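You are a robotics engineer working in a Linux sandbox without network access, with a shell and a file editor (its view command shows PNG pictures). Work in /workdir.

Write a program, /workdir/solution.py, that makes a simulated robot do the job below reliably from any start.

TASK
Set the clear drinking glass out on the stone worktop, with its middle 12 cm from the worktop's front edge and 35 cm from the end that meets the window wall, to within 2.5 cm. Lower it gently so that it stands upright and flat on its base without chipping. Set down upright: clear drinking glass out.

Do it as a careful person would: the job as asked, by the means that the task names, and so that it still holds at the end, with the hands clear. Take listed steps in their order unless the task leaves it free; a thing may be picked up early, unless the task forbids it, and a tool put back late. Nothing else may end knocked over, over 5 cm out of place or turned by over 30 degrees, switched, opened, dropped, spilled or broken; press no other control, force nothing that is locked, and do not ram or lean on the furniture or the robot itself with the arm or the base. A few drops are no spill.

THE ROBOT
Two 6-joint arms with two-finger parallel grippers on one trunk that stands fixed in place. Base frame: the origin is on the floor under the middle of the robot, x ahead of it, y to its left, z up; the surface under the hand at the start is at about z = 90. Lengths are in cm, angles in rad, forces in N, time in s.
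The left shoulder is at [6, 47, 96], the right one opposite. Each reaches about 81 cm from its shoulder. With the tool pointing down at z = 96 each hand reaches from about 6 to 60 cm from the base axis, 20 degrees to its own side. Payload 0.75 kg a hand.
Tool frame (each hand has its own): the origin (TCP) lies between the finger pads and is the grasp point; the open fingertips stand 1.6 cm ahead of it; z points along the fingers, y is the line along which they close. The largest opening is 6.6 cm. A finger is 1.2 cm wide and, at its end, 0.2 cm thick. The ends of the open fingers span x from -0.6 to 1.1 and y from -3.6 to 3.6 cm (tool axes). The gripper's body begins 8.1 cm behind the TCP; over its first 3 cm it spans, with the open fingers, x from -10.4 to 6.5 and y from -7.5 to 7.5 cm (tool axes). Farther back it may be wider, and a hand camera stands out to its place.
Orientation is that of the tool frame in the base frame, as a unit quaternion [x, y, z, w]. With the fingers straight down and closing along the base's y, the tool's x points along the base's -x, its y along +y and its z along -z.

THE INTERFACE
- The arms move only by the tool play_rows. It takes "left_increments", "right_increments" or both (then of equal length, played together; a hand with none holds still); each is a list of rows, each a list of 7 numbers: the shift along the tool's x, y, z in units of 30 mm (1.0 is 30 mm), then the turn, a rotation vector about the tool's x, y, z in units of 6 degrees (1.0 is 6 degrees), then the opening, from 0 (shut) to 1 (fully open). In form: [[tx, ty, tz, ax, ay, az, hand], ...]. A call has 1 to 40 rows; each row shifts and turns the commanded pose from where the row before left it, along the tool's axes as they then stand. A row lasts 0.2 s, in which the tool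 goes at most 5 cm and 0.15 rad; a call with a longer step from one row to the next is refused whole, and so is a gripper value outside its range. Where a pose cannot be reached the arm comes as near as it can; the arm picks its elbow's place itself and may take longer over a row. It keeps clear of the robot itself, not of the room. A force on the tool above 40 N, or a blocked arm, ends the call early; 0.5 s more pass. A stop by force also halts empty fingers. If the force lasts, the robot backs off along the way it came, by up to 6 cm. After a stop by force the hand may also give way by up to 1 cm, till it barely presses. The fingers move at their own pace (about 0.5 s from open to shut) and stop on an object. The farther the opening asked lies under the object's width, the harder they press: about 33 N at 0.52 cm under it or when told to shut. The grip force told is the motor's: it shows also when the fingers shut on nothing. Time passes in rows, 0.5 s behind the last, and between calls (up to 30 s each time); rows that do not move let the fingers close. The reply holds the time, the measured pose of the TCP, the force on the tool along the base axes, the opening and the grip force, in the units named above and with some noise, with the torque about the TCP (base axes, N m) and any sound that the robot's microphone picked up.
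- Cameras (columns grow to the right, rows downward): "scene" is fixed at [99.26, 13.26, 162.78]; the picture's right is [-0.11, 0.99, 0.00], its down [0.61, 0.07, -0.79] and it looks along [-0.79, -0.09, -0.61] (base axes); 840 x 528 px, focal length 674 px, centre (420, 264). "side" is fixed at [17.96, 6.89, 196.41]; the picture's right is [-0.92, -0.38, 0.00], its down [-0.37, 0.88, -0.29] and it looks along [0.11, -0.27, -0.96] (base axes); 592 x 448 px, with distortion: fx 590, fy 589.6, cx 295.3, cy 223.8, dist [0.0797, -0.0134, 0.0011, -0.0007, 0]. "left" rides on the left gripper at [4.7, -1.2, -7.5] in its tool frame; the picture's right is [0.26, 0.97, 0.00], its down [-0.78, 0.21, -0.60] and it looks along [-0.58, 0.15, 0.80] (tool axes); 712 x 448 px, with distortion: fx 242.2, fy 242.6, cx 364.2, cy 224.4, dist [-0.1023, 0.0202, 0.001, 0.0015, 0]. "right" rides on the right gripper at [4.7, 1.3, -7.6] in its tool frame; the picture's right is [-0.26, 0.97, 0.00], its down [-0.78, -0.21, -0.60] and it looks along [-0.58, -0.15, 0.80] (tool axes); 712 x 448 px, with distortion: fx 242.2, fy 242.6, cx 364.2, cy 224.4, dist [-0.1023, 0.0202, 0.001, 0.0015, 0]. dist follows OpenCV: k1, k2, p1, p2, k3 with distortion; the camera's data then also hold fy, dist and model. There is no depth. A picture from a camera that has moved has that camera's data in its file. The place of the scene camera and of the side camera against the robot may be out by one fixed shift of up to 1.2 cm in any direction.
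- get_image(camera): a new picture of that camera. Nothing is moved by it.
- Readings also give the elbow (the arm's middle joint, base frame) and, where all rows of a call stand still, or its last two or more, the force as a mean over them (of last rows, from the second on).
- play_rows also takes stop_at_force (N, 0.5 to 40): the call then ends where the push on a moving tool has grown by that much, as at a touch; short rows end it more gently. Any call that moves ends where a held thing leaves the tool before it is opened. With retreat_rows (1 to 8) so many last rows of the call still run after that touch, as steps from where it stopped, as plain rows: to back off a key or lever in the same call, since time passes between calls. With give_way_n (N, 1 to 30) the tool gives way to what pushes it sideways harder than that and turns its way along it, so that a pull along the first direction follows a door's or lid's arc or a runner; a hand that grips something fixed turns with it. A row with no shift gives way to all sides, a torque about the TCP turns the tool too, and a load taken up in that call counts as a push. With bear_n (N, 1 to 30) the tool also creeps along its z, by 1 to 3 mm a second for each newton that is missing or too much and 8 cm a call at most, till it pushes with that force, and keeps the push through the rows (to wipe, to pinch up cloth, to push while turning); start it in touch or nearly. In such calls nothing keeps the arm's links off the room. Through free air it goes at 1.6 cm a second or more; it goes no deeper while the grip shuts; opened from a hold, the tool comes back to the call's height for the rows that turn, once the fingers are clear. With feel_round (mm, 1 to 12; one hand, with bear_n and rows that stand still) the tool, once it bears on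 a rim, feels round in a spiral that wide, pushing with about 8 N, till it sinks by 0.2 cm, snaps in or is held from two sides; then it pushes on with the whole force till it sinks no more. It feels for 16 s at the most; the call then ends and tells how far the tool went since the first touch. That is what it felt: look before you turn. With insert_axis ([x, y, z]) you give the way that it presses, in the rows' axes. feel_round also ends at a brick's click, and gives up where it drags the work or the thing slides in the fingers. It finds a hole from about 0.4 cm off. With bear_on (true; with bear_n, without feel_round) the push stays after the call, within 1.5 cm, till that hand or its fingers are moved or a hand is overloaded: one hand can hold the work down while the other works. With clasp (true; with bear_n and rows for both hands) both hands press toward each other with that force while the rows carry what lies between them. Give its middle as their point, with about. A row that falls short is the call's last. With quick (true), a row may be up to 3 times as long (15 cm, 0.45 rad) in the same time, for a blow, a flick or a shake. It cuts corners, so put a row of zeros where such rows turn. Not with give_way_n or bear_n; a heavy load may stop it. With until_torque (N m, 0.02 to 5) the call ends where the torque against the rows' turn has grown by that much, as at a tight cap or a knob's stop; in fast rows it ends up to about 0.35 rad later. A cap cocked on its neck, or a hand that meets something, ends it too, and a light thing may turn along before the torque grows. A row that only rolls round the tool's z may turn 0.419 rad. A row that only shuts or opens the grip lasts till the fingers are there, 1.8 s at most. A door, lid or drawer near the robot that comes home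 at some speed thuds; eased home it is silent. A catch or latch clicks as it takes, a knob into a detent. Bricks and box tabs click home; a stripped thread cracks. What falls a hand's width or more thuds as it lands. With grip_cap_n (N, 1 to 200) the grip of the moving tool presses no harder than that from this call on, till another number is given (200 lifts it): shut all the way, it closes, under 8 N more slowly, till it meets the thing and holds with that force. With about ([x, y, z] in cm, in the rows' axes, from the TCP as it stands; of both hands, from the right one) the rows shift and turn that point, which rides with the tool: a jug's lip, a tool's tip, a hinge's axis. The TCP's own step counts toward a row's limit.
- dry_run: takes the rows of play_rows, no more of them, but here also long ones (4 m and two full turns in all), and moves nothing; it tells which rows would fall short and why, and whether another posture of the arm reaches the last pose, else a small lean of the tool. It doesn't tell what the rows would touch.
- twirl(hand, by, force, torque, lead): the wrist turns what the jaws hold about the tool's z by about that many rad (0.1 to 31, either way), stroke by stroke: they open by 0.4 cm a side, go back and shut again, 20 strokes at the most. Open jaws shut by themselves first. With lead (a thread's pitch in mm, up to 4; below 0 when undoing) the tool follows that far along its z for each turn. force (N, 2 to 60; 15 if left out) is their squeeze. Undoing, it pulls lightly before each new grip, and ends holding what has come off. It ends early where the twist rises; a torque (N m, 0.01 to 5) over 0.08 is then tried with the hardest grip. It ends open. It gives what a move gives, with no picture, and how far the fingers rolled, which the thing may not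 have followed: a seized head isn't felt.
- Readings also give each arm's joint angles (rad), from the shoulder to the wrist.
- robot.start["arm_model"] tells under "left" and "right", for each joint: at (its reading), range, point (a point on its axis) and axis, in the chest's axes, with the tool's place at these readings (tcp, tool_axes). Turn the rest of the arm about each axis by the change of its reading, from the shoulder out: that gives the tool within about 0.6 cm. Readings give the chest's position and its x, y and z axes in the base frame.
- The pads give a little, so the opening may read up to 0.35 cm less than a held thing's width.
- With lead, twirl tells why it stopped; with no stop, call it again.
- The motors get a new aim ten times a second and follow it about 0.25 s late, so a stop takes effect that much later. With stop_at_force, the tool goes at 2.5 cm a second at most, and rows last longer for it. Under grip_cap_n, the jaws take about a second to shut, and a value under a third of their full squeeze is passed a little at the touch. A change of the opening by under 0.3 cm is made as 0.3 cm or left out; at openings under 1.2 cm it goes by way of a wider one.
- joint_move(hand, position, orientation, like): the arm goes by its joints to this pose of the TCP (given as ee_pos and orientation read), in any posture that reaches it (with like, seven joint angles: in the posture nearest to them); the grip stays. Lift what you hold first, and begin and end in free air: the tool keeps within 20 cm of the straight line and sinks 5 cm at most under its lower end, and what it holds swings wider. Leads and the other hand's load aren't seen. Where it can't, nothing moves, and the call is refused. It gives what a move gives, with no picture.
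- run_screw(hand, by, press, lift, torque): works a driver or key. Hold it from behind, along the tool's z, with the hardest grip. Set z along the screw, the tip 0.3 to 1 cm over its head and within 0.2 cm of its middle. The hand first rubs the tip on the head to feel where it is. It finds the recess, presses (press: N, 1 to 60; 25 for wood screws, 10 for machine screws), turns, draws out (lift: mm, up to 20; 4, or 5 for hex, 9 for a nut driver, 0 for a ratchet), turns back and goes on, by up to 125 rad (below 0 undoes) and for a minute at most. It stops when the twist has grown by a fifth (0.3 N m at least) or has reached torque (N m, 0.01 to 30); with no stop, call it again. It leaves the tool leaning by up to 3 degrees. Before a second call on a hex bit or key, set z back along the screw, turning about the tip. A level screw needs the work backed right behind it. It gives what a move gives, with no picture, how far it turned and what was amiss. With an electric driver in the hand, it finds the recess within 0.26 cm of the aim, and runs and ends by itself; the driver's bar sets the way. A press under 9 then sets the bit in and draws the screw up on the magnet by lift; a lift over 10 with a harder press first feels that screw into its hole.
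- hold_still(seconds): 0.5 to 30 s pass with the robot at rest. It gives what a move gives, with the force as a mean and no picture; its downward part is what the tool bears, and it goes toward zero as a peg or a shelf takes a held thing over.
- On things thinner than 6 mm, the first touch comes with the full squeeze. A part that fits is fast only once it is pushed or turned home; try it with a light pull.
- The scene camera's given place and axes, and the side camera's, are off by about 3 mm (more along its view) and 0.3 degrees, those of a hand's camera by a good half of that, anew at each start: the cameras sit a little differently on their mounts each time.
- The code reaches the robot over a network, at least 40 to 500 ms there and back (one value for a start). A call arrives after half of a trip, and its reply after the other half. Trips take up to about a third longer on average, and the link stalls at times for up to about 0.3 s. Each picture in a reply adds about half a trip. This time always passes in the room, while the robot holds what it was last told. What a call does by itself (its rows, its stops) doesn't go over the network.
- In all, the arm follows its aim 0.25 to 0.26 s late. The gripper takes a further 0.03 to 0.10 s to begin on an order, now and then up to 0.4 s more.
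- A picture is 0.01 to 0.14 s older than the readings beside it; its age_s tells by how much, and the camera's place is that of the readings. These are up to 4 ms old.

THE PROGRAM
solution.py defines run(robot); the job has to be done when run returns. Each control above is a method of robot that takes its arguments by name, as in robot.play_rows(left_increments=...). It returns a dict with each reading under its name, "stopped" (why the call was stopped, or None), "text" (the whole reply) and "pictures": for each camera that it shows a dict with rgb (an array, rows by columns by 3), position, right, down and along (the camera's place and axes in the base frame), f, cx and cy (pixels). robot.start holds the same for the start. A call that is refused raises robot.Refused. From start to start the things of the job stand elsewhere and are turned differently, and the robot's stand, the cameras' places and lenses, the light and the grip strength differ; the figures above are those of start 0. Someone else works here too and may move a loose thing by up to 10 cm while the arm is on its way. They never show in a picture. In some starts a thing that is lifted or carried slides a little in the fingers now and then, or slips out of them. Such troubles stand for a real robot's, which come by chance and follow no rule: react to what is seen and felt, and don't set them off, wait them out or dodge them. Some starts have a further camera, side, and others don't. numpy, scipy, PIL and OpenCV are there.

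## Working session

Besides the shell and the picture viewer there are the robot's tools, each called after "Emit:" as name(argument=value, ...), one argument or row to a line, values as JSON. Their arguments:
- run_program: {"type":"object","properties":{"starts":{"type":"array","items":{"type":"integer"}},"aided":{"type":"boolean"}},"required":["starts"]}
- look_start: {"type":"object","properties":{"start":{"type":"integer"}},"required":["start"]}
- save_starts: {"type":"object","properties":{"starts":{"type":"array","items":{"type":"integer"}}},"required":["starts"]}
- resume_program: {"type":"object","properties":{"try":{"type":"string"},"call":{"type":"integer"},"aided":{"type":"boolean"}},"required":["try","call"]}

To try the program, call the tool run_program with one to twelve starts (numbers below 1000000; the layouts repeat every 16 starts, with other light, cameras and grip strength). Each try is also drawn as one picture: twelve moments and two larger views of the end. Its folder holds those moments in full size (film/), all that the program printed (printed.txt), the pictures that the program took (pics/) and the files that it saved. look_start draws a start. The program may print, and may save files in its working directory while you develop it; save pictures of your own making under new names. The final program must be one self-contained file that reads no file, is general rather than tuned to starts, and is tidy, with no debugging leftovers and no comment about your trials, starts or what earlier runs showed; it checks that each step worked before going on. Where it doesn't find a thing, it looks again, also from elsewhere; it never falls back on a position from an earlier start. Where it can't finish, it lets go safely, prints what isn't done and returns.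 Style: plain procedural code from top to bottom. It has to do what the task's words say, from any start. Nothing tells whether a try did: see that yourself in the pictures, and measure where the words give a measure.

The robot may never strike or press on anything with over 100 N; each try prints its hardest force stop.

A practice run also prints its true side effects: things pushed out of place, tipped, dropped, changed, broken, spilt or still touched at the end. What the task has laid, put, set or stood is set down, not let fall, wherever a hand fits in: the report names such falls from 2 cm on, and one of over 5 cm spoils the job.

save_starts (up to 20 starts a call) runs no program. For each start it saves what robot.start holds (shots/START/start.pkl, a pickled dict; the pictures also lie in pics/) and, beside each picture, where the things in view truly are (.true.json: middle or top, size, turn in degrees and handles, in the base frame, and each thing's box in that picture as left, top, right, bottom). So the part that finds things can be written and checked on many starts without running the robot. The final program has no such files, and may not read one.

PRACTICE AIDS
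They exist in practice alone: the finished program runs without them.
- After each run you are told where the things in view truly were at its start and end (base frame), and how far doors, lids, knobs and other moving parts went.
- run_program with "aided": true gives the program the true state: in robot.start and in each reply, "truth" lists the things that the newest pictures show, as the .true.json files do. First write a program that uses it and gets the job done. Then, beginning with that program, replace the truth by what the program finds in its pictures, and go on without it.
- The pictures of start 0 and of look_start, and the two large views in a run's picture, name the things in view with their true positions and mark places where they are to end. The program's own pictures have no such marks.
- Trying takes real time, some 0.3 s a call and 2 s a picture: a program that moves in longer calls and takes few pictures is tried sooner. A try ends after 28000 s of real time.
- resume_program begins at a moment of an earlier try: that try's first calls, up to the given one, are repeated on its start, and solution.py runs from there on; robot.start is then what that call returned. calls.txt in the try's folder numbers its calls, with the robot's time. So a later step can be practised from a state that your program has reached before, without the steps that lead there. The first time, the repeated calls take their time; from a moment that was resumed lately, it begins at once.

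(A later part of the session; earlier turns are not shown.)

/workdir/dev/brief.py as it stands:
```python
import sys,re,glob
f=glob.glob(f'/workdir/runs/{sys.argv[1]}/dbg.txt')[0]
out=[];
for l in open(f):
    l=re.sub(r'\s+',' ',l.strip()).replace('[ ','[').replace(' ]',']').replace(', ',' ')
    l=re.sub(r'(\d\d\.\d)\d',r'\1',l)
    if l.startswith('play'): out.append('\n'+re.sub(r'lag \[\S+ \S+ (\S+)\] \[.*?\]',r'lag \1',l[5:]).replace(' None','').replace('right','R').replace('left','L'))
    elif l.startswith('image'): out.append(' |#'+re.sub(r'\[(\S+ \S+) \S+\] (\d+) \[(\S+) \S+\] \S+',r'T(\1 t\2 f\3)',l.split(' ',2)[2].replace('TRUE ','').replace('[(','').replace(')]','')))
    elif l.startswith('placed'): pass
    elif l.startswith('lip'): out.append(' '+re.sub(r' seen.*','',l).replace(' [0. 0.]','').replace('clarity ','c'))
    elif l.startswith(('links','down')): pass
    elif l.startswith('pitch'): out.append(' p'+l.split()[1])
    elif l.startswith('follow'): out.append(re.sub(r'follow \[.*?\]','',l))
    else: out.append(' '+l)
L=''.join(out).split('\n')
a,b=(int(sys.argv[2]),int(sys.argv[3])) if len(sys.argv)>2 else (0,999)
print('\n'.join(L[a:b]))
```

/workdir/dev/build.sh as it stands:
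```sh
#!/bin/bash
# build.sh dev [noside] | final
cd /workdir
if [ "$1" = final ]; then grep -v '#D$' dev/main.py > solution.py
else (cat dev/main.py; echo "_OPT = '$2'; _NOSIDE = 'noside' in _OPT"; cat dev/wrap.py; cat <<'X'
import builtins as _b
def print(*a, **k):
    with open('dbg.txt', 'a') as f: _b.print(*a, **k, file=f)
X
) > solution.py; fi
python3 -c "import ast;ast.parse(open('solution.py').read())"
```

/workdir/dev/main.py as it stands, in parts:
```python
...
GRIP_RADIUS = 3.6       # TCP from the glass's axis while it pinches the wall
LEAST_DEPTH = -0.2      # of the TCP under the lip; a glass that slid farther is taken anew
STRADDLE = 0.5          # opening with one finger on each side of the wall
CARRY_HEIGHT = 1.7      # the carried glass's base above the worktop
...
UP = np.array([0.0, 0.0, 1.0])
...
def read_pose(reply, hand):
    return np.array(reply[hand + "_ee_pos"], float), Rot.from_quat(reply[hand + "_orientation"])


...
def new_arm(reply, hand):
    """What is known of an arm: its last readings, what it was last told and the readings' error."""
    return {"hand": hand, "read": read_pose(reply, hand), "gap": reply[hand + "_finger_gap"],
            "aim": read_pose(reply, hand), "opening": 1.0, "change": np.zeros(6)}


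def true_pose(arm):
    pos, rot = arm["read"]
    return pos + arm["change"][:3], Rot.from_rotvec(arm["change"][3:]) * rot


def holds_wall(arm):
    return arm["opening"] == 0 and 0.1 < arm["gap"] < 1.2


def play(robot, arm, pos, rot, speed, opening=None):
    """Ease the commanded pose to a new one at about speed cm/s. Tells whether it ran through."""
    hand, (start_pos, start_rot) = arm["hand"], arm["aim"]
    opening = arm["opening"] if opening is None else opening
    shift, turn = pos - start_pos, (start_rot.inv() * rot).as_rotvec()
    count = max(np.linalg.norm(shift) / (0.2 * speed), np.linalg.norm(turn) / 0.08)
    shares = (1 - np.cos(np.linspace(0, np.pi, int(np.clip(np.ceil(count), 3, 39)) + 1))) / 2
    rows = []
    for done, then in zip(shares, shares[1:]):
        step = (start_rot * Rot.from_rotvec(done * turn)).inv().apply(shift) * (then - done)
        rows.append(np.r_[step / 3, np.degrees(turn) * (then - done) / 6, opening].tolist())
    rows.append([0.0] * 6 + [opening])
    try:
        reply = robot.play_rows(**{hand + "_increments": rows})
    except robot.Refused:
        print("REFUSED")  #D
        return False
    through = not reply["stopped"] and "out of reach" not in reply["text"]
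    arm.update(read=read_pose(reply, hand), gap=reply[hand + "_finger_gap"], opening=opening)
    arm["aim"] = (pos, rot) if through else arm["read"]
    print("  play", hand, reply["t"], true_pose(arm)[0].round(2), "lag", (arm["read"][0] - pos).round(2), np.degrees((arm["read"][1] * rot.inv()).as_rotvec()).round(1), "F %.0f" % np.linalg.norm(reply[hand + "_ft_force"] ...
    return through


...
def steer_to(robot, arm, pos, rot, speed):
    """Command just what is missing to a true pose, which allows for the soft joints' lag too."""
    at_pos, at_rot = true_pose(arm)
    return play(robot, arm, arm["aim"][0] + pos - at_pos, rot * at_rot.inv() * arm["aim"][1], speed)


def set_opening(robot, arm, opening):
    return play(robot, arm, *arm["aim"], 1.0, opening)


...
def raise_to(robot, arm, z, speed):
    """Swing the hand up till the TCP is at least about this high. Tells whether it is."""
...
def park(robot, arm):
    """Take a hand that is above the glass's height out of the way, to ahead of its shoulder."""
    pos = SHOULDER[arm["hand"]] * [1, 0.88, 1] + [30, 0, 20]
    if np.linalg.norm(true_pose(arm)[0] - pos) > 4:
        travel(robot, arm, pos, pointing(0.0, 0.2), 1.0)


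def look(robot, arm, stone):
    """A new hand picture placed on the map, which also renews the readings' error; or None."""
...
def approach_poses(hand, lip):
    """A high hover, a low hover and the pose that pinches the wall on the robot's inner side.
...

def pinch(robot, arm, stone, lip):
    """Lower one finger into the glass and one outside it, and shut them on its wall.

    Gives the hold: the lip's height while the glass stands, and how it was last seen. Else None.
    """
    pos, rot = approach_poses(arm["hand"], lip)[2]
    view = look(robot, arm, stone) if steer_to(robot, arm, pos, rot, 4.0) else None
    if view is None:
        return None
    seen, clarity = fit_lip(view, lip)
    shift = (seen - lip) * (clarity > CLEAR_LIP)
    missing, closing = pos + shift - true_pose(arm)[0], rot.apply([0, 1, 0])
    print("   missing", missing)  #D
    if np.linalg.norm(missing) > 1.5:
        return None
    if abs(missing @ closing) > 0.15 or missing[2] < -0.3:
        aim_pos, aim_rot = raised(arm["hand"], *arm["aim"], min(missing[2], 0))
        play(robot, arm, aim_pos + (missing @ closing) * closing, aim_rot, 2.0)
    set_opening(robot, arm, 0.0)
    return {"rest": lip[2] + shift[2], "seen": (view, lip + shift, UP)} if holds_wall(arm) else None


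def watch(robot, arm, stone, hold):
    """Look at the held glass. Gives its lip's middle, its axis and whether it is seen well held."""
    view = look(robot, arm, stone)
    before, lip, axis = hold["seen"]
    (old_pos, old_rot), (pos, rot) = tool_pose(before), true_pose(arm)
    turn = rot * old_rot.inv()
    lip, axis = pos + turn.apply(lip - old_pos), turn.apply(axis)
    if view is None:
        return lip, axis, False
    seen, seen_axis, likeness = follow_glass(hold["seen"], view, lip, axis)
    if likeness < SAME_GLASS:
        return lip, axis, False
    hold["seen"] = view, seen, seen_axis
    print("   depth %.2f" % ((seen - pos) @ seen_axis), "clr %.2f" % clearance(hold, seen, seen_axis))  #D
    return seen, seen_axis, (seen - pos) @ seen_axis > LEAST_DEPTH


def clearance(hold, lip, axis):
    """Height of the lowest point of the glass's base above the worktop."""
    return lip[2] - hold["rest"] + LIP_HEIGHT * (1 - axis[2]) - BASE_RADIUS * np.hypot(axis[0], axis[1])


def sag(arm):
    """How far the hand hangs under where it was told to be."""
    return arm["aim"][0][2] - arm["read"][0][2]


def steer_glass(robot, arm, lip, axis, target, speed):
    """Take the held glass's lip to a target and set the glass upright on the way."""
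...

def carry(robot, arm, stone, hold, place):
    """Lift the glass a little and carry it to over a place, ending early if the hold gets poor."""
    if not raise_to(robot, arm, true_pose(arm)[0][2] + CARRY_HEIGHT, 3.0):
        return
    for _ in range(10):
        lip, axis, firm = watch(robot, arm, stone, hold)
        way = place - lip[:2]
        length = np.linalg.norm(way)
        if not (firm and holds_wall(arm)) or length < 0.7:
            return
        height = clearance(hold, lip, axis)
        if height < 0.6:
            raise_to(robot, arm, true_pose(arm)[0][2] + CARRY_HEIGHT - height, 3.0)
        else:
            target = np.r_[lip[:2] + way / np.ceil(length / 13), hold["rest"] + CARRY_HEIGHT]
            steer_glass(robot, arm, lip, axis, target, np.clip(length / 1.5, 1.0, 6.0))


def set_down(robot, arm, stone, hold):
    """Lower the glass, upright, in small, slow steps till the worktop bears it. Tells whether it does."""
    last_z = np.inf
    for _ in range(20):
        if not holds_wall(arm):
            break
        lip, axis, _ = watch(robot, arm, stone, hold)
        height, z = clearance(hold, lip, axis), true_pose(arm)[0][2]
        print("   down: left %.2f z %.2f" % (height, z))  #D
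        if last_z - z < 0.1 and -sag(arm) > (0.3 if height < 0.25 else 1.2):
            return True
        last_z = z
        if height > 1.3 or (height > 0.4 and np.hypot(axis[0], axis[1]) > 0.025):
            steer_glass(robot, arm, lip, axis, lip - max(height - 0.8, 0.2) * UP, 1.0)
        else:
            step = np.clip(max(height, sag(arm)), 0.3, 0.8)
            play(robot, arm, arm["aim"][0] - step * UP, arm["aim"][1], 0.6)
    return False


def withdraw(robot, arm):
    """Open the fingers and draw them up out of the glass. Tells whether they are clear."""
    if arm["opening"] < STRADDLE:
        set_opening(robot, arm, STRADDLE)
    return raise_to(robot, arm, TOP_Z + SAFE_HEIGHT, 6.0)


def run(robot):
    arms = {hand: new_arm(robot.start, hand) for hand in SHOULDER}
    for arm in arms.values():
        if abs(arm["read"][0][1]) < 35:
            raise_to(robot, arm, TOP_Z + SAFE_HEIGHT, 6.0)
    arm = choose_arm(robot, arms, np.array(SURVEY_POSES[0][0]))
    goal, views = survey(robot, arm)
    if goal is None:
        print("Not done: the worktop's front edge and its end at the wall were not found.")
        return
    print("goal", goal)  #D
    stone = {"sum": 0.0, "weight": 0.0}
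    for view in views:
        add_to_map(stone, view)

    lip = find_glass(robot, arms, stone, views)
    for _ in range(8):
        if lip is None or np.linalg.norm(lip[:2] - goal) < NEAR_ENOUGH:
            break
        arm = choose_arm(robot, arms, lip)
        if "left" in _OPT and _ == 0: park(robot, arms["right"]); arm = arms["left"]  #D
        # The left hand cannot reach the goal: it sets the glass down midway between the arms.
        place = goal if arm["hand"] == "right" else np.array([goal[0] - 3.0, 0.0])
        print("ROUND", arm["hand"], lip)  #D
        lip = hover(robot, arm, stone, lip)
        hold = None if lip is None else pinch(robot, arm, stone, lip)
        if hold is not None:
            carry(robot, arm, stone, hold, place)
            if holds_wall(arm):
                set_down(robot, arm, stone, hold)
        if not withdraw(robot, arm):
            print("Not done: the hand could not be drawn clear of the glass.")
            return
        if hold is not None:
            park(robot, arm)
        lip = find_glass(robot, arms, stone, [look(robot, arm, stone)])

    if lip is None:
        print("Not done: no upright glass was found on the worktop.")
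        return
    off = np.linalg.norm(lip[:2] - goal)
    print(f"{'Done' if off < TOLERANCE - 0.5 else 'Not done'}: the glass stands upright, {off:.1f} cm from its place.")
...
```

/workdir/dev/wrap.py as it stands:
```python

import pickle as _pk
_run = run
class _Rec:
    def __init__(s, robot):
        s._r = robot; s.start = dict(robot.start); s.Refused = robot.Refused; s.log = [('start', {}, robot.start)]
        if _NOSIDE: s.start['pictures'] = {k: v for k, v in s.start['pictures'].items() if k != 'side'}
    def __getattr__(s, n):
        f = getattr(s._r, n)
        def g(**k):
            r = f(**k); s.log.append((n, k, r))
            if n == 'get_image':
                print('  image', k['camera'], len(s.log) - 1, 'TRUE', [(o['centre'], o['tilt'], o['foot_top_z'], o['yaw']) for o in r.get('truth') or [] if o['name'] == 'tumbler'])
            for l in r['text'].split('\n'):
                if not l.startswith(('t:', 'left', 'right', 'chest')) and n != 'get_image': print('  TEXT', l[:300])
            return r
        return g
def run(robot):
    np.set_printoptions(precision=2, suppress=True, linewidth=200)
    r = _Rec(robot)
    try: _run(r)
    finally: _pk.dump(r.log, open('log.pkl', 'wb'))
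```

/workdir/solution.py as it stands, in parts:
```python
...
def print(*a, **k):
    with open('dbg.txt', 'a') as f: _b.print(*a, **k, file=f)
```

View /workdir/dev/m1.png

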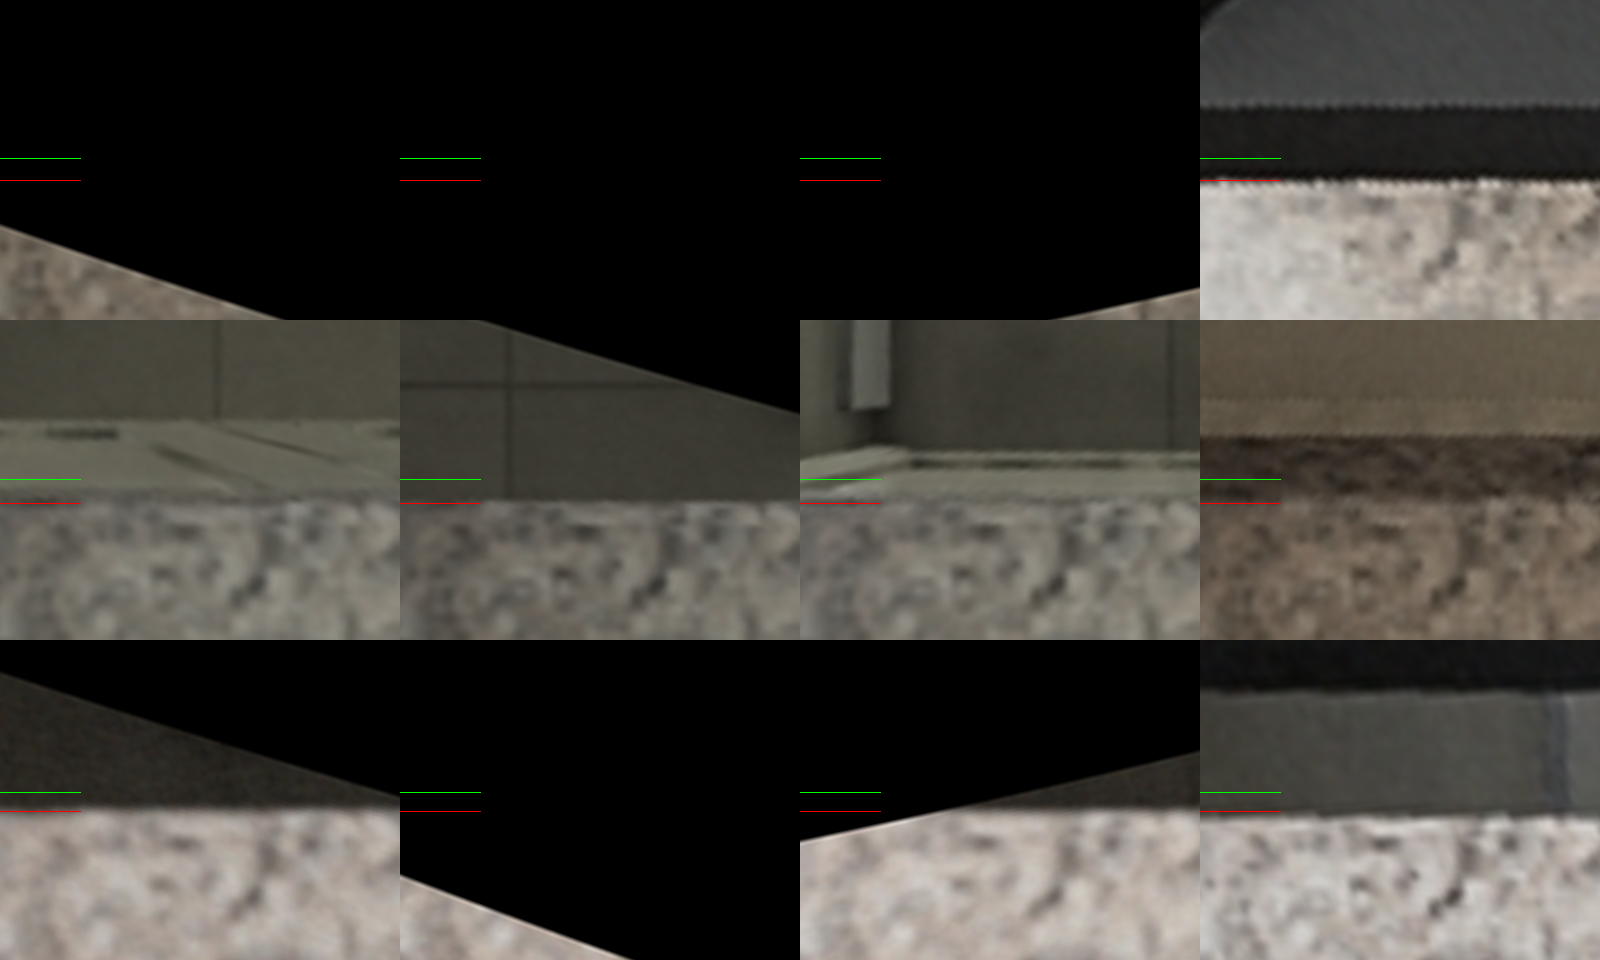

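```bash
cd /workdir && python3 - <<'E'
s=open('dev/main.py').read()
def rep(a,b):
    global s
    assert s.count(a)==1,(s.count(a),a)
    s=s.replace(a,b)
rep('''LEAST_DEPTH = -0.2      #''','''LEAST_DEPTH = 0.2       #''')
rep('''            "aim": read_pose(reply, hand), "opening": 1.0, "change": np.zeros(6)}''','''            "borne": 0.0, "aim": read_pose(reply, hand), "opening": 1.0, "change": np.zeros(6)}''')
rep('''    arm.update(read=read_pose(reply, hand), gap=reply[hand + "_finger_gap"], opening=opening)
    arm["aim"] = (pos, rot) if through else arm["read"]
''','''    (old_pos, old_rot), (new_pos, new_rot) = arm["read"], read_pose(reply, hand)
    if not through:
        pos, rot = start_pos + new_pos - old_pos, new_rot * old_rot.inv() * start_rot
    arm.update(aim=(pos, rot), opening=opening, read=(new_pos, new_rot),
               gap=reply[hand + "_finger_gap"], borne=reply[hand + "_ft_force"][2])
''')
rep('''"F %.0f" % np.linalg.norm(reply[hand + "_ft_force"])''','''"F %.0f/%.0f" % (np.linalg.norm(reply[hand + "_ft_force"]), arm["borne"])''')
rep('''reply["stopped"])  #D''','''reply["stopped"], "" if through else "NOT THROUGH")  #D''')
a=s.index('def pinch('); b=s.index('def watch(')
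s=s[:a]+'''def pinch(robot, arm, stone, lip):
    """Lower one finger into the glass and one outside it, and shut them on its wall.

    Gives the hold: the lip's height while the glass stands, and how it was last seen. Else None.
    """
    pos, rot = approach_poses(arm["hand"], lip)[2]
    view = look(robot, arm, stone) if steer_to(robot, arm, pos, rot, 4.0) else None
    missing, closing = pos - true_pose(arm)[0], rot.apply([0, 1, 0])
    print("   missing", missing)  #D
    if view is None or np.linalg.norm(missing) > 1.5:
        return None
    if abs(missing @ closing) > 0.3:
        play(robot, arm, arm["aim"][0] + (missing @ closing) * closing, arm["aim"][1], 2.0)
    set_opening(robot, arm, 0.0)
    return {"rest": lip[2], "seen": (view, lip, UP)} if holds_wall(arm) else None


'''+s[b:]
a=s.index('def carry('); b=s.index('def withdraw(')
s=s[:a]+'''def carry(robot, arm, stone, hold, place):
    """Lift the glass a little and carry it to over a place. Ends early, with False, if the hold fails."""
    raise_to(robot, arm, true_pose(arm)[0][2] + CARRY_HEIGHT, 3.0)
    for _ in range(10):
        lip, axis, firm = watch(robot, arm, stone, hold)
        height, way = clearance(hold, lip, axis), place - lip[:2]
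        length = np.linalg.norm(way)
        if not (firm and holds_wall(arm)):
            break
        if length < 0.7:
            return True
        if height < 0.6:
            raise_to(robot, arm, true_pose(arm)[0][2] + CARRY_HEIGHT - height, 3.0)
        else:
            target = np.r_[lip[:2] + way / np.ceil(length / 13), hold["rest"] + CARRY_HEIGHT]
            steer_glass(robot, arm, lip, axis, target, np.clip(length / 1.5, 1.0, 5.0))
    return False


def set_down(robot, arm, stone, hold):
    """Lower the glass in small, slow steps till the worktop bears it. Tells whether it does."""
    last_z = np.inf
    for count in range(20):
        if not holds_wall(arm):
            break
        lip, axis, _ = watch(robot, arm, stone, hold)
        height, z = clearance(hold, lip, axis), true_pose(arm)[0][2]
        # The joints' friction feels like a touch too: the higher the glass looks, the more is asked.
        if last_z - z < 0.1 and arm["borne"] > np.interp(height, [0.1, 1.0], [8.0, 16.0]):
            return True
        last_z = z
        step = np.clip(max(height, sag(arm)), 0.3, 0.8)
        if count < 2 and height > 1.0:
            steer_glass(robot, arm, lip, axis, lip - step * UP, 1.0)
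        else:
            play(robot, arm, arm["aim"][0] - step * UP, arm["aim"][1], 0.6)
    return False


'''+s[b:]
rep('''        if hold is not None:
            carry(robot, arm, stone, hold, place)
            if holds_wall(arm):
                set_down(robot, arm, stone, hold)
''','''        arrived = hold is not None and carry(robot, arm, stone, hold, place)
        if hold is not None and not set_down(robot, arm, stone, hold):
            print("The glass was not felt to touch down; it may have slipped from the fingers.")
''')
rep('''        if hold is not None:
            park(robot, arm)
''','''        if arrived:
            park(robot, arm)
''')
rep('''
    if lip is None:
        print("Not done: no upright''','''
    for arm in arms.values():
        if abs(true_pose(arm)[0][1]) < 38:
            park(robot, arm)
    if lip is None:
        print("Not done: no upright''')
open('dev/main.py','w').write(s)
E
dev/build.sh dev
```

```text
(no output)
```

Emit:
run_program(
  starts=[21,15,17,8,1,2],
  aided=true,
)

```text
start 21: the program ran to its end; ended at 89 s after 68 calls; force stops 0; side effects: none; picture: runs/011_start21/film.png
truly, at the start (base frame, cm): tumbler middle [49.6, -4.7, 94.6], turned -24.0 degrees; front worktop top [48.5, 35.0, 90.0], turned -90.0 degrees; oven temperature dial middle [33.7, 56.5, 80.6], turned to 0.0 degrees (shut 0.0, open 260.0); front right knob middle [67.7, 61.5, 91.6], turned to 0.0 degrees (shut 0.0, open 160.0); back right knob middle [67.7, 69.5, 91.6], turned to 0.0 degrees (shut 0.0, open 160.0); back left knob middle [67.7, 77.5, 91.6], turned to 0.0 degrees (shut 0.0, open 160.0); oven mode dial middle [33.7, 90.5, 80.6], turned to 0.0 degrees (shut 0.0, open 270.0); front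 left knob middle [67.7, 85.5, 91.6], turned to 0.0 degrees (shut 0.0, open 160.0)
truly, at the end (base frame, cm): tumbler middle [47.7, -30.2, 94.6], turned -60.0 degrees; front worktop top [48.5, 35.0, 90.0], turned -90.0 degrees; oven temperature dial middle [33.7, 56.5, 80.6], turned to 0.0 degrees (shut 0.0, open 260.0); front right knob middle [67.7, 61.5, 91.6], turned to 0.0 degrees (shut 0.0, open 160.0); back right knob middle [67.7, 69.5, 91.6], turned to 0.0 degrees (shut 0.0, open 160.0); back left knob middle [67.7, 77.5, 91.6], turned to 0.0 degrees (shut 0.0, open 160.0); oven mode dial middle [33.7, 90.5, 80.6], turned to 0.0 degrees (shut 0.0, open 270.0); front left knob middle [67.7, 85.5, 91.6], turned to 0.0 degrees (shut 0.0, open 160.0); small dark pancake middle [69.2, -27.8, 92.9]; strawberry middle [72.0, -48.7, 93.3], turned -157.0 degrees; strawberry middle [72.8, -45.5, 93.0], turned -86.0 degrees; strawberry middle [74.2, -43.4, 93.7], turned -30.0 degrees
truly, parts that move: oven temperature dial turns from 0 (shut) to 260 (open) degrees: 0 at the start, 0 to 0 on the way, 0 at the end; front right knob turns from 0 (shut) to 160 (open) degrees: 0 at the start, 0 to 0 on the way, 0 at the end; back right knob turns from 0 (shut) to 160 (open) degrees: 0 at the start, 0 to 0 on the way, 0 at the end; back left knob turns from 0 (shut) to 160 (open) degrees: 0 at the start, 0 to 0 on the way, 0 at the end; oven mode dial turns from 0 (shut) to 270 (open) degrees: 0 at the start, 0 to 0 on the way, 0 at the end; front left knob turns from 0 (shut) to 160 (open) degrees: 0 at the start, 0 to 0 on the way, 0 at the end; top kitchen unit drawer slides from 0 (shut) to 475 (open) mm: 0 at the start, 0 to 0 on the way, 0 at the end

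start 15: the program ran to its end; ended at 66 s after 46 calls; force stops 0; side effects: none; picture: runs/011_start15/film.png
truly, at the start (base frame, cm): tumbler middle [39.1, -14.7, 94.6], turned 49.0 degrees; front worktop top [38.5, 35.0, 90.0], turned -90.0 degrees; front right knob middle [57.7, 61.5, 91.6], turned to 0.0 degrees (shut 0.0, open 160.0); oven temperature dial middle [23.7, 56.5, 80.6], turned to 0.0 degrees (shut 0.0, open 260.0); back right knob middle [57.7, 69.5, 91.6], turned to 0.0 degrees (shut 0.0, open 160.0); back left knob middle [57.7, 77.5, 91.6], turned to 0.0 degrees (shut 0.0, open 160.0); golden pancake middle [74.9, 60.9, 96.0]; serving plate middle [65.8, 19.5, 93.0], turned -90.0 degrees; top kitchen unit drawer middle [49.7, 15.8, 77.8], slid to 0.0 (shut 0.0, open 47.5); frying pan middle [84.2, 59.3, 97.7], turned -4.0 degrees; small dark pancake middle [59.2, -27.8, 92.9]; front left knob middle [57.7, 85.5, 91.6], turned to 0.0 degrees (shut 0.0, open 160.0)
truly, at the end (base frame, cm): tumbler middle [37.4, -30.5, 94.6], turned 37.0 degrees; front worktop top [38.5, 35.0, 90.0], turned -90.0 degrees; front right knob middle [57.7, 61.5, 91.6], turned to 0.0 degrees (shut 0.0, open 160.0); oven temperature dial middle [23.7, 56.5, 80.6], turned to 0.0 degrees (shut 0.0, open 260.0); back right knob middle [57.7, 69.5, 91.6], turned to 0.0 degrees (shut 0.0, open 160.0); strawberry middle [62.0, -48.7, 93.3], turned -157.0 degrees; small dark pancake middle [59.2, -27.8, 92.9]; strawberry middle [62.8, -45.5, 93.0], turned -86.0 degrees; strawberry middle [64.2, -43.4, 93.7], turned -30.0 degrees; strawberry middle [65.7, -46.9, 95.6], turned -73.0 degrees; back left knob middle [57.7, 77.5, 91.6],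 turned to 0.0 degrees (shut 0.0, open 160.0); bowl of strawberries middle [65.0, -48.0, 93.4], turned -90.0 degrees; strawberry middle [66.2, -51.0, 95.4], turned 96.0 degrees; strawberry middle [65.0, -51.4, 93.2], turned 153.0 degrees; strawberry middle [65.3, -48.4, 92.3], turned 139.0 degrees; golden pancake middle [74.9, 60.9, 96.0]
truly, parts that move: front right knob turns from 0 (shut) to 160 (open) degrees: 0 at the start, 0 to 0 on the way, 0 at the end; oven temperature dial turns from 0 (shut) to 260 (open) degrees: 0 at the start, 0 to 0 on the way, 0 at the end; back right knob turns from 0 (shut) to 160 (open) degrees: 0 at the start, 0 to 0 on the way, 0 at the end; back left knob turns from 0 (shut) to 160 (open) degrees: 0 at the start, 0 to 0 on the way, 0 at the end; top kitchen unit drawer slides from 0 (shut) to 475 (open) mm: 0 at the start, 0 to 0 on the way, 0 at the end; front left knob turns from 0 (shut) to 160 (open) degrees: 0 at the start, 0 to 0 on the way, 0 at the end

start 17: the program ran to its end; ended at 67 s after 46 calls; force stops 0; side effects: none; picture: runs/011_start17/film.png
truly, at the start (base frame, cm): tumbler middle [49.0, -12.8, 94.6], turned -89.0 degrees; front worktop top [43.5, 35.0, 90.0], turned -90.0 degrees; oven temperature dial middle [28.7, 56.5, 80.6], turned to 0.0 degrees (shut 0.0, open 260.0); small dark pancake middle [64.2, -27.8, 92.9]; front right knob middle [62.7, 61.5, 91.6], turned to 0.0 degrees (shut 0.0, open 160.0)
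truly, at the end (base frame, cm): tumbler middle [42.7, -30.3, 94.6], turned -102.0 degrees; front worktop top [43.5, 35.0, 90.0], turned -90.0 degrees; oven temperature dial middle [28.7, 56.5, 80.6], turned to 0.0 degrees (shut 0.0, open 260.0); strawberry middle [67.0, -48.7, 93.3], turned -157.0 degrees; small dark pancake middle [64.2, -27.8, 92.9]; strawberry middle [67.8, -45.5, 93.0], turned -86.0 degrees; strawberry middle [69.2, -43.4, 93.7], turned -30.0 degrees; strawberry middle [70.7, -46.9, 95.6], turned -73.0 degrees; bowl of strawberries middle [70.0, -48.0, 93.4], turned -90.0 degrees; strawberry middle [71.2, -51.0, 95.4], turned 96.0 degrees; strawberry middle [70.0, -51.4, 93.2], turned 153.0 degrees; strawberry middle [70.3, -48.4, 92.3], turned 139.0 degrees; front right knob middle [62.7, 61.5, 91.6], turned to 0.0 degrees (shut 0.0, open 160.0); strawberry middle [72.0, -44.9, 93.0], turned -78.0 degrees; cooling rack middle [70.0, -27.5, 90.8], turned -88.0 degrees
truly, parts that move: oven temperature dial turns from 0 (shut) to 260 (open) degrees: 0 at the start, 0 to 0 on the way, 0 at the end; front right knob turns from 0 (shut) to 160 (open) degrees: 0 at the start, 0 to 0 on the way, 0 at the end; top kitchen unit drawer slides from 0 (shut) to 475 (open) mm: 0 at the start, 0 to 0 on the way, 0 at the end; second kitchen unit drawer slides from 0 (shut) to 475 (open) mm: 0 at the start, 0 to 0 on the way, 0 at the end

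start 8: the program ran to its end; ended at 72 s after 44 calls; force stops 0; side effects: none; picture: runs/011_start8/film.png
truly, at the start (base frame, cm): tumbler middle [42.4, -2.8, 94.6], turned 34.0 degrees; front worktop top [38.5, 35.0, 90.0], turned -90.0 degrees; butter pat middle [58.3, -8.1, 93.2]; butter dish middle [58.5, -9.5, 92.8], turned -90.0 degrees; butter pat middle [58.8, -11.0, 93.2]; top kitchen unit drawer middle [49.7, 15.8, 77.8], slid to 0.0 (shut 0.0, open 47.5); small dark pancake middle [59.2, -27.8, 92.9]; fork middle [65.0, 4.8, 92.9], turned -2.0 degrees; bamboo board middle [66.2, 9.0, 90.9], turned -90.0 degrees; spoon middle [65.0, 0.5, 92.7], turned 1.0 degrees; serving plate middle [65.8, 19.5, 93.0], turned -90.0 degrees
truly, at the end (base frame, cm): tumbler middle [37.9, -30.1, 94.6], turned 12.0 degrees; front worktop top [38.5, 35.0, 90.0], turned -90.0 degrees; strawberry middle [62.0, -48.7, 93.3], turned -157.0 degrees; small dark pancake middle [59.2, -27.8, 92.9]; strawberry middle [62.8, -45.6, 93.0], turned -86.0 degrees; strawberry middle [64.2, -43.5, 93.7], turned -30.0 degrees; strawberry middle [65.7, -46.9, 95.6], turned -73.0 degrees; bowl of strawberries middle [65.0, -48.0, 93.4], turned -90.0 degrees; strawberry middle [66.2, -51.0, 95.4], turned 96.0 degrees; strawberry middle [65.3, -48.4, 92.3], turned 139.0 degrees; strawberry middle [65.0, -51.4, 93.2], turned 153.0 degrees; strawberry middle [67.0, -44.9, 93.0], turned -78.0 degrees; strawberry middle [68.0, -48.9, 93.2], turned 14.0 degrees; cooling rack middle [65.0, -27.5, 90.8], turned -88.0 degrees; oven temperature dial middle [23.7, 56.5, 80.6], turned to 0.0 degrees (shut 0.0, open 260.0); large dark pancake middle [70.6, -27.2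, 93.1]
truly, parts that move: top kitchen unit drawer slides from 0 (shut) to 475 (open) mm: 0 at the start, 0 to 0 on the way, 0 at the end; oven temperature dial turns from 0 (shut) to 260 (open) degrees: 0 at the start, 0 to 0 on the way, 0 at the end; front right knob turns from 0 (shut) to 160 (open) degrees: 0 at the start, 0 to 0 on the way, 0 at the end; back right knob turns from 0 (shut) to 160 (open) degrees: 0 at the start, 0 to 0 on the way, 0 at the end; second kitchen unit drawer slides from 0 (shut) to 475 (open) mm: 0 at the start, 0 to 0 on the way, 0 at the end

start 1: the program ran to its end; ended at 58 s after 42 calls; force stops 0; side effects: none; picture: runs/011_start1/film.png
truly, at the start (base frame, cm): tumbler middle [49.0, -12.8, 94.6], turned -89.0 degrees; front worktop top [43.5, 35.0, 90.0], turned -90.0 degrees; front right knob middle [62.7, 61.5, 91.6], turned to 0.0 degrees (shut 0.0, open 160.0); strawberry middle [67.0, -48.7, 93.3], turned -157.0 degrees; oven temperature dial middle [28.7, 56.5, 80.6], turned to 0.0 degrees (shut 0.0, open 260.0); small dark pancake middle [64.2, -27.8, 92.9]; strawberry middle [67.8, -45.5, 93.0], turned -86.0 degrees; strawberry middle [69.2, -43.4, 93.7], turned -30.0 degrees; strawberry middle [70.7, -46.9, 95.6], turned -73.0 degrees; bowl of strawberries middle [70.0, -48.0, 93.4], turned -90.0 degrees; strawberry middle [71.2, -51.0, 95.4], turned 96.0 degrees; strawberry middle [70.3, -48.4, 92.3], turned 139.0 degrees; strawberry middle [70.0, -51.4, 93.2], turned 153.0 degrees; back right knob middle [62.7, 69.5, 91.6], turned to 0.0 degrees (shut 0.0, open 160.0); strawberry middle [72.0, -44.9, 93.0], turned -78.0 degrees; cooling rack middle [70.0, -27.5, 90.8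], turned -88.0 degrees
truly, at the end (base frame, cm): tumbler middle [42.9, -30.1, 94.6], turned -98.0 degrees; front worktop top [43.5, 35.0, 90.0], turned -90.0 degrees; front right knob middle [62.7, 61.5, 91.6], turned to 0.0 degrees (shut 0.0, open 160.0); oven temperature dial middle [28.7, 56.5, 80.6], turned to 0.0 degrees (shut 0.0, open 260.0); back right knob middle [62.7, 69.5, 91.6], turned to 0.0 degrees (shut 0.0, open 160.0); strawberry middle [67.0, -48.7, 93.3], turned -157.0 degrees; small dark pancake middle [64.2, -27.8, 92.9]; strawberry middle [67.8, -45.5, 93.0], turned -86.0 degrees; strawberry middle [69.2, -43.4, 93.7], turned -30.0 degrees; strawberry middle [70.7, -46.9, 95.6], turned -73.0 degrees; bowl of strawberries middle [70.0, -48.0, 93.4], turned -90.0 degrees; strawberry middle [71.2, -51.0, 95.4], turned 96.0 degrees; strawberry middle [70.0, -51.4, 93.2], turned 153.0 degrees; strawberry middle [70.3, -48.4, 92.3], turned 139.0 degrees; back left knob middle [62.7, 77.5, 91.6], turned to 0.0 degrees (shut 0.0, open 160.0); strawberry middle [72.0, -44.9, 93.0], turned -78.0 degrees
truly, parts that move: front right knob turns from 0 (shut) to 160 (open) degrees: 0 at the start, 0 to 0 on the way, 0 at the end; oven temperature dial turns from 0 (shut) to 260 (open) degrees: 0 at the start, 0 to 0 on the way, 0 at the end; back right knob turns from 0 (shut) to 160 (open) degrees: 0 at the start, 0 to 0 on the way, 0 at the end; back left knob turns from 0 (shut) to 160 (open) degrees: 0 at the start, 0 to 0 on the way, 0 at the end; top kitchen unit drawer slides from 0 (shut) to 475 (open) mm: 0 at the start, 0 to 0 on the way, 0 at the end

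start 2: the program ran to its end; ended at 67 s after 39 calls; force stops 0; side effects: none; picture: runs/011_start2/film.png
truly, at the start (base frame, cm): tumbler middle [38.8, -6.6, 94.6], turned 102.0 degrees; front worktop top [38.5, 35.0, 90.0], turned -90.0 degrees; front right knob middle [57.7, 61.5, 91.6], turned to 0.0 degrees (shut 0.0, open 160.0); oven temperature dial middle [23.7, 56.5, 80.6], turned to 0.0 degrees (shut 0.0, open 260.0); back right knob middle [57.7, 69.5, 91.6], turned to 0.0 degrees (shut 0.0, open 160.0); golden pancake middle [74.9, 60.9, 96.0]; serving plate middle [65.8, 19.5, 93.0], turned -90.0 degrees; top kitchen unit drawer middle [49.7, 15.8, 77.8], slid to 0.0 (shut 0.0, open 47.5); frying pan middle [84.2, 59.3, 97.7], turned -4.0 degrees; small dark pancake middle [59.2, -27.8, 92.9]
truly, at the end (base frame, cm): tumbler middle [37.7, -30.6, 94.6], turned 82.0 degrees; front worktop top [38.5, 35.0, 90.0], turned -90.0 degrees; front right knob middle [57.7, 61.5, 91.6], turned to 0.0 degrees (shut 0.0, open 160.0); oven temperature dial middle [23.7, 56.5, 80.6], turned to 0.0 degrees (shut 0.0, open 260.0); back right knob middle [57.7, 69.5, 91.6], turned to 0.0 degrees (shut 0.0, open 160.0); strawberry middle [62.0, -48.7, 93.3], turned -157.0 degrees; small dark pancake middle [59.2, -27.8, 92.9]; strawberry middle [62.8, -45.5, 93.0], turned -86.0 degrees; strawberry middle [64.2, -43.4, 93.7], turned -30.0 degrees; strawberry middle [65.7, -46.9, 95.6], turned -73.0 degrees; bowl of strawberries middle [65.0, -48.0, 93.4], turned -90.0 degrees; strawberry middle [66.2, -51.0, 95.4], turned 96.0 degrees; strawberry middle [65.3, -48.4, 92.3], turned 139.0 degrees; strawberry middle [65.0, -51.4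, 93.2], turned 153.0 degrees; golden pancake middle [74.9, 60.9, 96.0]; strawberry middle [67.0, -44.9, 93.0], turned -78.0 degrees
truly, parts that move: front right knob turns from 0 (shut) to 160 (open) degrees: 0 at the start, 0 to 0 on the way, 0 at the end; oven temperature dial turns from 0 (shut) to 260 (open) degrees: 0 at the start, 0 to 0 on the way, 0 at the end; back right knob turns from 0 (shut) to 160 (open) degrees: 0 at the start, 0 to 0 on the way, 0 at the end; top kitchen unit drawer slides from 0 (shut) to 475 (open) mm: 0 at the start, 0 to 0 on the way, 0 at the end; back left knob turns from 0 (shut) to 160 (open) degrees: 0 at the start, 0 to 0 on the way, 0 at the end
```

```bash
cd /workdir && cat > dev/summ.py <<'E'
import sys,re,glob,numpy as np
for f in sorted(glob.glob(f'/workdir/runs/{sys.argv[1]}/dbg.txt')):
    s=open(f).read(); g=lambda p:[float(x) for x in re.findall(p,s)]
    P=[l for l in s.split('\n') if l.startswith('  play')]
    gaps=[re.search(r'F (\S+)/(\S+) gap (\S+) (\S+)',l).groups() for l in P]; G=np.array(gaps,float)
    rel=[(G[i,1]) for i in range(len(G)-1) if G[i,2]<1.2 and G[i+1,2]>2]
    foot=g(r'\], \d+, \[(\d+\.\d),') or [0]; tilt=g(r'\], (\d+), \[') or [0]
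    print(f[14:-8],'rounds',s.count('ROUND'),'clar',g(r'clarity (\S+)'),'like',min(g(r'like (\S+)') or [0]),'n',min(g(r'placed (\d+)')),'unplaced',s.count('image right')+s.count('image left')-3-s.count('placed'),
      'depth',min(g(r'depth (\S+)') or [0]),'clr',max(g(r'clr (\S+)') or [0]),(g(r'clr (\S+)') or [0])[-1],'tilt',max(tilt),'Fmax',G[:,0].max(),'rel',rel,'gap',G[:,2].min(),'grip',G[:,3].max(),'NT',s.count('NOT THROUGH'),'edge',[x.split()[2] for x in re.findall(r'edge \[(.*?)\]',s)],s.strip().split('\n')[-1][:4],s.strip()[-24:-16])
E
python3 dev/summ.py '011*' | sed 's/np.float64//g'; python3 dev/brief.py 011_start21 4 30 | cut -c1-170
```

```text
011_start1 rounds 1 clar [0.63, 0.71, 0.79, 0.81] like 0.63 n 99.0 unplaced 0 depth 0.53 clr 1.82 -0.07 tilt 5.0 Fmax 27.0 rel [(10.0)] gap 0.32 grip 24.6 NT 0 edge ['0.53', '0.54'] Done , 0.4 cm
011_start15 rounds 2 clar [0.82, 0.83, 0.06, 0.52, 0.71, 0.7, 0.8] like 0.58 n 65.0 unplaced 0 depth 2.51 clr 1.85 0.11 tilt 4.0 Fmax 29.0 rel [(19.0)] gap 0.45 grip 24.4 NT 0 edge ['0.52', '0.45'] Done , 0.4 cm
011_start17 rounds 2 clar [0.74, 0.69, 0.05, 0.77, 0.69, 0.84, 0.65] like 0.54 n 88.0 unplaced 0 depth 2.33 clr 1.78 0.06 tilt 2.0 Fmax 27.0 rel [(16.0)] gap 0.3 grip 33.6 NT 0 edge ['0.53', '0.53'] Done , 0.5 cm
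011_start2 rounds 1 clar [0.92, 0.87, 0.82, 0.63] like 0.61 n 75.0 unplaced 0 depth 2.33 clr 1.79 0.0 tilt 2.0 Fmax 31.0 rel [(16.0)] gap 0.29 grip 33.2 NT 0 edge ['0.48', '0.59'] Done , 0.4 cm
011_start21 rounds 2 clar [0.86, 0.81, 0.73, 0.87, 0.84, 0.85, 0.47] like 0.45 n 130.0 unplaced 0 depth -0.75 clr 1.8 0.02 tilt 7.0 Fmax 32.0 rel [(10.0), (12.0)] gap 0.26 grip 28.5 NT 0 edge ['0.49', '0.58'] Done , 0.3 cm
011_start8 rounds 1 clar [0.4, 0.76, 0.77, 0.62] like 0.52 n 70.0 unplaced 0 depth 2.57 clr 1.77 0.03 tilt 3.0 Fmax 29.0 rel [(13.0)] gap 0.45 grip 33.4 NT 0 edge ['0.55', '0.58'] Done , 0.4 cm
R 13.4 [44.2 -5.29 108.9] lag 0.08 F 18/-7 gap 3.3 0.2 |#10 T(49.6 -4.7 t0 f90.0) lip [49.2 -4.87 99.3] c0.81 p23.0
R 15.8 [46.6 -2.53 103.4] lag 0.53 F 6/6 gap 3.3 0.0 |#12 T(49.6 -4.7 t0 f90.0) lip [49.3 -4.8 99.3] c0.73 p23.0
R 18.5 [46.8 -1.97 97.6] lag 0.4 F 5/5 gap 3.3 0.1 |#14 T(49.6 -4.7 t0 f90.0) missing [-0.02 -0.16 0.2]
R 20.4 [47. -2.08 97.5] lag 0.35 F 21/0 gap 0.4 27.8
R 21.7 [47.0 -2.11 97.5] lag -1.35 F 6/0 gap 0.39 27.8
R 23.1 [46.8 -2.17 97.6] lag -2.96 F 22/0 gap 0.39 28.5
R 24.4 [46.7 -2.12 98.8] lag -3.35 F 11/-10 gap 0.38 27.9
R 25.8 [46.6 -2.11 99.2] lag -3.27 F 11/-10 gap 0.38 28.5 |#20 T(48.9 -4.8 t3 f91.5) [-1.1 -3.2] like 0.52 depth 1.84 clr 1.51
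R 29.8 [46.5 -14.3 99.5] lag -1.79 F 24/1 gap 0.27 28.0 |#22 T(48.7 -17.1 t7 f90.4) [-4.2 -6.4] like 0.45 depth 0.69 clr 0.32
R 31.8 [46.5 -14.6 101.0] lag -1.7 F 21/2 gap 0.26 28.2 |#24 T(48.5 -17.5 t3 f90.7) [0.4 -3.2] like 0.59 depth -0.69 clr 0.72 |#25 T(48.5 -17.5 t3 f90.7) [0.4 -3.2] like 
R 35.2 [46.4 -14.7 100.5] lag -1.41 F 19/3 gap 0.26 28.3 |#27 T(48.5 -17.5 t3 f90.2) [0.2 -3.4] like 0.91 depth -0.69 clr 0.19
R 38.0 [46.4 -14.5 100.2] lag -0.96 F 19/5 gap 0.26 27.9 |#29 T(48.5 -17.4 t3 f89.9) [-0.2 -3.4] like 0.92 depth -0.72 clr -0.15
R 40.8 [46.3 -14.5 100.1] lag -0.25 F 20/7 gap 0.26 28.3 |#31 T(48.5 -17.3 t2 f89.9) [-1.1 -2.8] like 0.89 depth -0.74 clr -0.17
R 42.8 [46.3 -14.5 100.1] lag 0.03 F 16/8 gap 0.26 27.4 |#33 T(48.5 -17.3 t2 f89.9) [-1. -2.5] like 0.90 depth -0.74 clr -0.16
R 44.8 [46.3 -14.4 100.1] lag 0.29 F 17/10 gap 0.26 27.9 |#35 T(48.5 -17.3 t1 f90.0) [-0.8 -2.] like 0.89 depth -0.75 clr -0.15
R 46.9 [46.4 -14.7 99.8] lag 0.02 F 5/2 gap 3.25 0.1
R 48.9 [45.8 -15.2 105.5] lag -1.34 F 13/1 gap 3.25 0.1
R 50.2 [45.6 -15.5 107.0] lag -1.29 F 11/-2 gap 3.25 0.1 |#39 T(48.5 -17.2 t0 f90.0) cand [48.4 -17.2] 0.54 lip [48.2 -17.2 99.3] c0.87 ROUND right [48.2 -17.2 99.3] p15.
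R 52.5 [42.9 -16.9 108.9] lag 0.06 F 22/-11 gap 3.25 0.1 |#41 T(48.5 -17.2 t0 f90.0) lip [48.2 -17.2 99.3] c0.84 p15.0
R 54.9 [45.8 -14.4 103.4] lag 0.6 F 9/8 gap 3.25 0.1 |#43 T(48.5 -17.2 t0 f90.0) lip [48.1 -17.3 99.3] c0.85 p15.0
R 57.6 [46.1 -14.5 97.0] lag 0.33 F 6/2 gap 3.25 0.1 |#45 T(48.5 -17.2 t0 f90.0) missing [0. 0.22 0.41]
R 59.5 [46.1 -14.5 96.8] lag 0.3 F 14/-0 gap 0.42 28.3
R 60.8 [46.1 -14.5 96.9] lag -1.37 F 12/-8 gap 0.4 28.0
R 62.2 [46.0 -14.5 97.7] lag -2.24 F 10/-9 gap 0.4 28.2
R 63.5 [46.0 -14.4 98.7] lag -2.12 F 16/-2 gap 0.4 27.6 |#50 T(48.0 -17.3 t5 f91.4) [-2.7 -4.1] like 0.55 depth 2.47 clr 1.50
R 67.5 [46.7 -26.5 98.8] lag -1.27 F 18/-3 gap 0.4 27.8 |#52 T(47.9 -30.0 t1 f91.7) [-0.6 -1.] like 0.63 depth 2.49 clr 1.80 |#53 T(47.9 -30.0 t1 f91.7) [-0.6 -1.] like 1
```

```bash
cd /workdir && python3 dev/brief.py 011_start1 10 18 | cut -c1-170; python3 - <<'E'
s=open('dev/main.py').read()
def rep(a,b):
    global s
    assert s.count(a)==1,(s.count(a),a)
    s=s.replace(a,b)
rep('''LEAST_DEPTH = 0.2       # of the TCP under the lip; a glass that slid farther is taken anew''','''MOST_SLIDE = 0.9        # a glass that slid farther in the fingers is set down and taken anew''')
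rep('''    Gives the hold: the lip's height while the glass stands, and how it was last seen. Else None.''','''    Gives the hold (the standing lip's height, the TCP's depth under it, the last sight) or None.''')
rep('''    return {"rest": lip[2], "seen": (view, lip, UP)} if holds_wall(arm) else None''','''    if not holds_wall(arm):
        return None
    return {"rest": lip[2], "depth": lip[2] - true_pose(arm)[0][2], "seen": (view, lip, UP)}''')
rep('''(seen - pos) @ seen_axis > LEAST_DEPTH''','''hold["depth"] - (seen - pos) @ seen_axis < MOST_SLIDE''')
rep('''np.clip(max(height, sag(arm)), 0.3, 0.8)''','''np.clip(max(height, sag(arm)), 0.2, 0.8)''')
rep('''    for count in range(20):''','''    for count in range(25):''')
rep('''    for _ in range(8):
        if lip is None or''','''    for _ in range(12):
        if lip is None or''')
rep('''        arrived = hold is not None and''','''        if "drop" in _OPT and _ < 3 and hold: raise_to(robot, arm, true_pose(arm)[0][2] + (1.9, 3.2, 4.7)[_], 3.0); l, a, f = watch(robot, arm, stone, hold); set_opening(robot, arm, STRADDLE); look(robot, arm, stone); hold = None  #D
        arrived = hold is not None and''')
open('dev/main.py','w').write(s)
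E
dev/build.sh dev drop
```

```text
R 25.2 [46.8 -9.89 98.9] lag -2.18 F 13/-3 gap 0.36 24.3 |#19 T(49.2 -12.6 t5 f90.4) [1.2 -4.8] like 0.63 depth 1.46 clr 0.56
R 27.4 [46.7 -10.0 99.7] lag -2.49 F 18/-1 gap 0.36 23.9
R 28.8 [46.7 -9.97 100.0] lag -2.53 F 16/-3 gap 0.36 24.6 |#22 T(49.1 -12.5 t5 f91.6) [0.5 -5.4] like 0.82 depth 1.47 clr 1.63
R 32.4 [43.7 -18.4 99.6] lag -1.61 F 20/-0 gap 0.36 24.1 |#24 T(46.0 -21.5 t1 f91.8) [-0.6 -0.6] like 0.72 depth 1.44 clr 1.82
R 35.8 [40.6 -26.8 99.6] lag -1.02 F 16/-1 gap 0.32 23.5 |#26 T(42.6 -30.1 t2 f90.6) [-1.2 -2.] like 0.70 depth 0.55 clr 0.65 |#27 T(42.6 -30.1 t2 f90.6) [-1.2 -2.] like 
R 39.5 [40.7 -27.0 99.2] lag -0.63 F 11/2 gap 0.32 23.6 |#29 T(42.7 -30.2 t3 f90.2) [-1.7 -2.3] like 0.97 depth 0.53 clr 0.18
R 42.2 [40.7 -26.9 98.8] lag -0.31 F 11/4 gap 0.32 23.5 |#31 T(42.8 -30.1 t3 f89.9) [-2. -1.9] like 0.96 depth 0.53 clr -0.10
R 44.4 [40.8 -26.9 98.7] lag -0.09 F 14/6 gap 0.32 24.0 |#33 T(42.8 -30.1 t2 f89.9) [-1.7 -1.1] like 0.85 depth 0.56 clr -0.09
```

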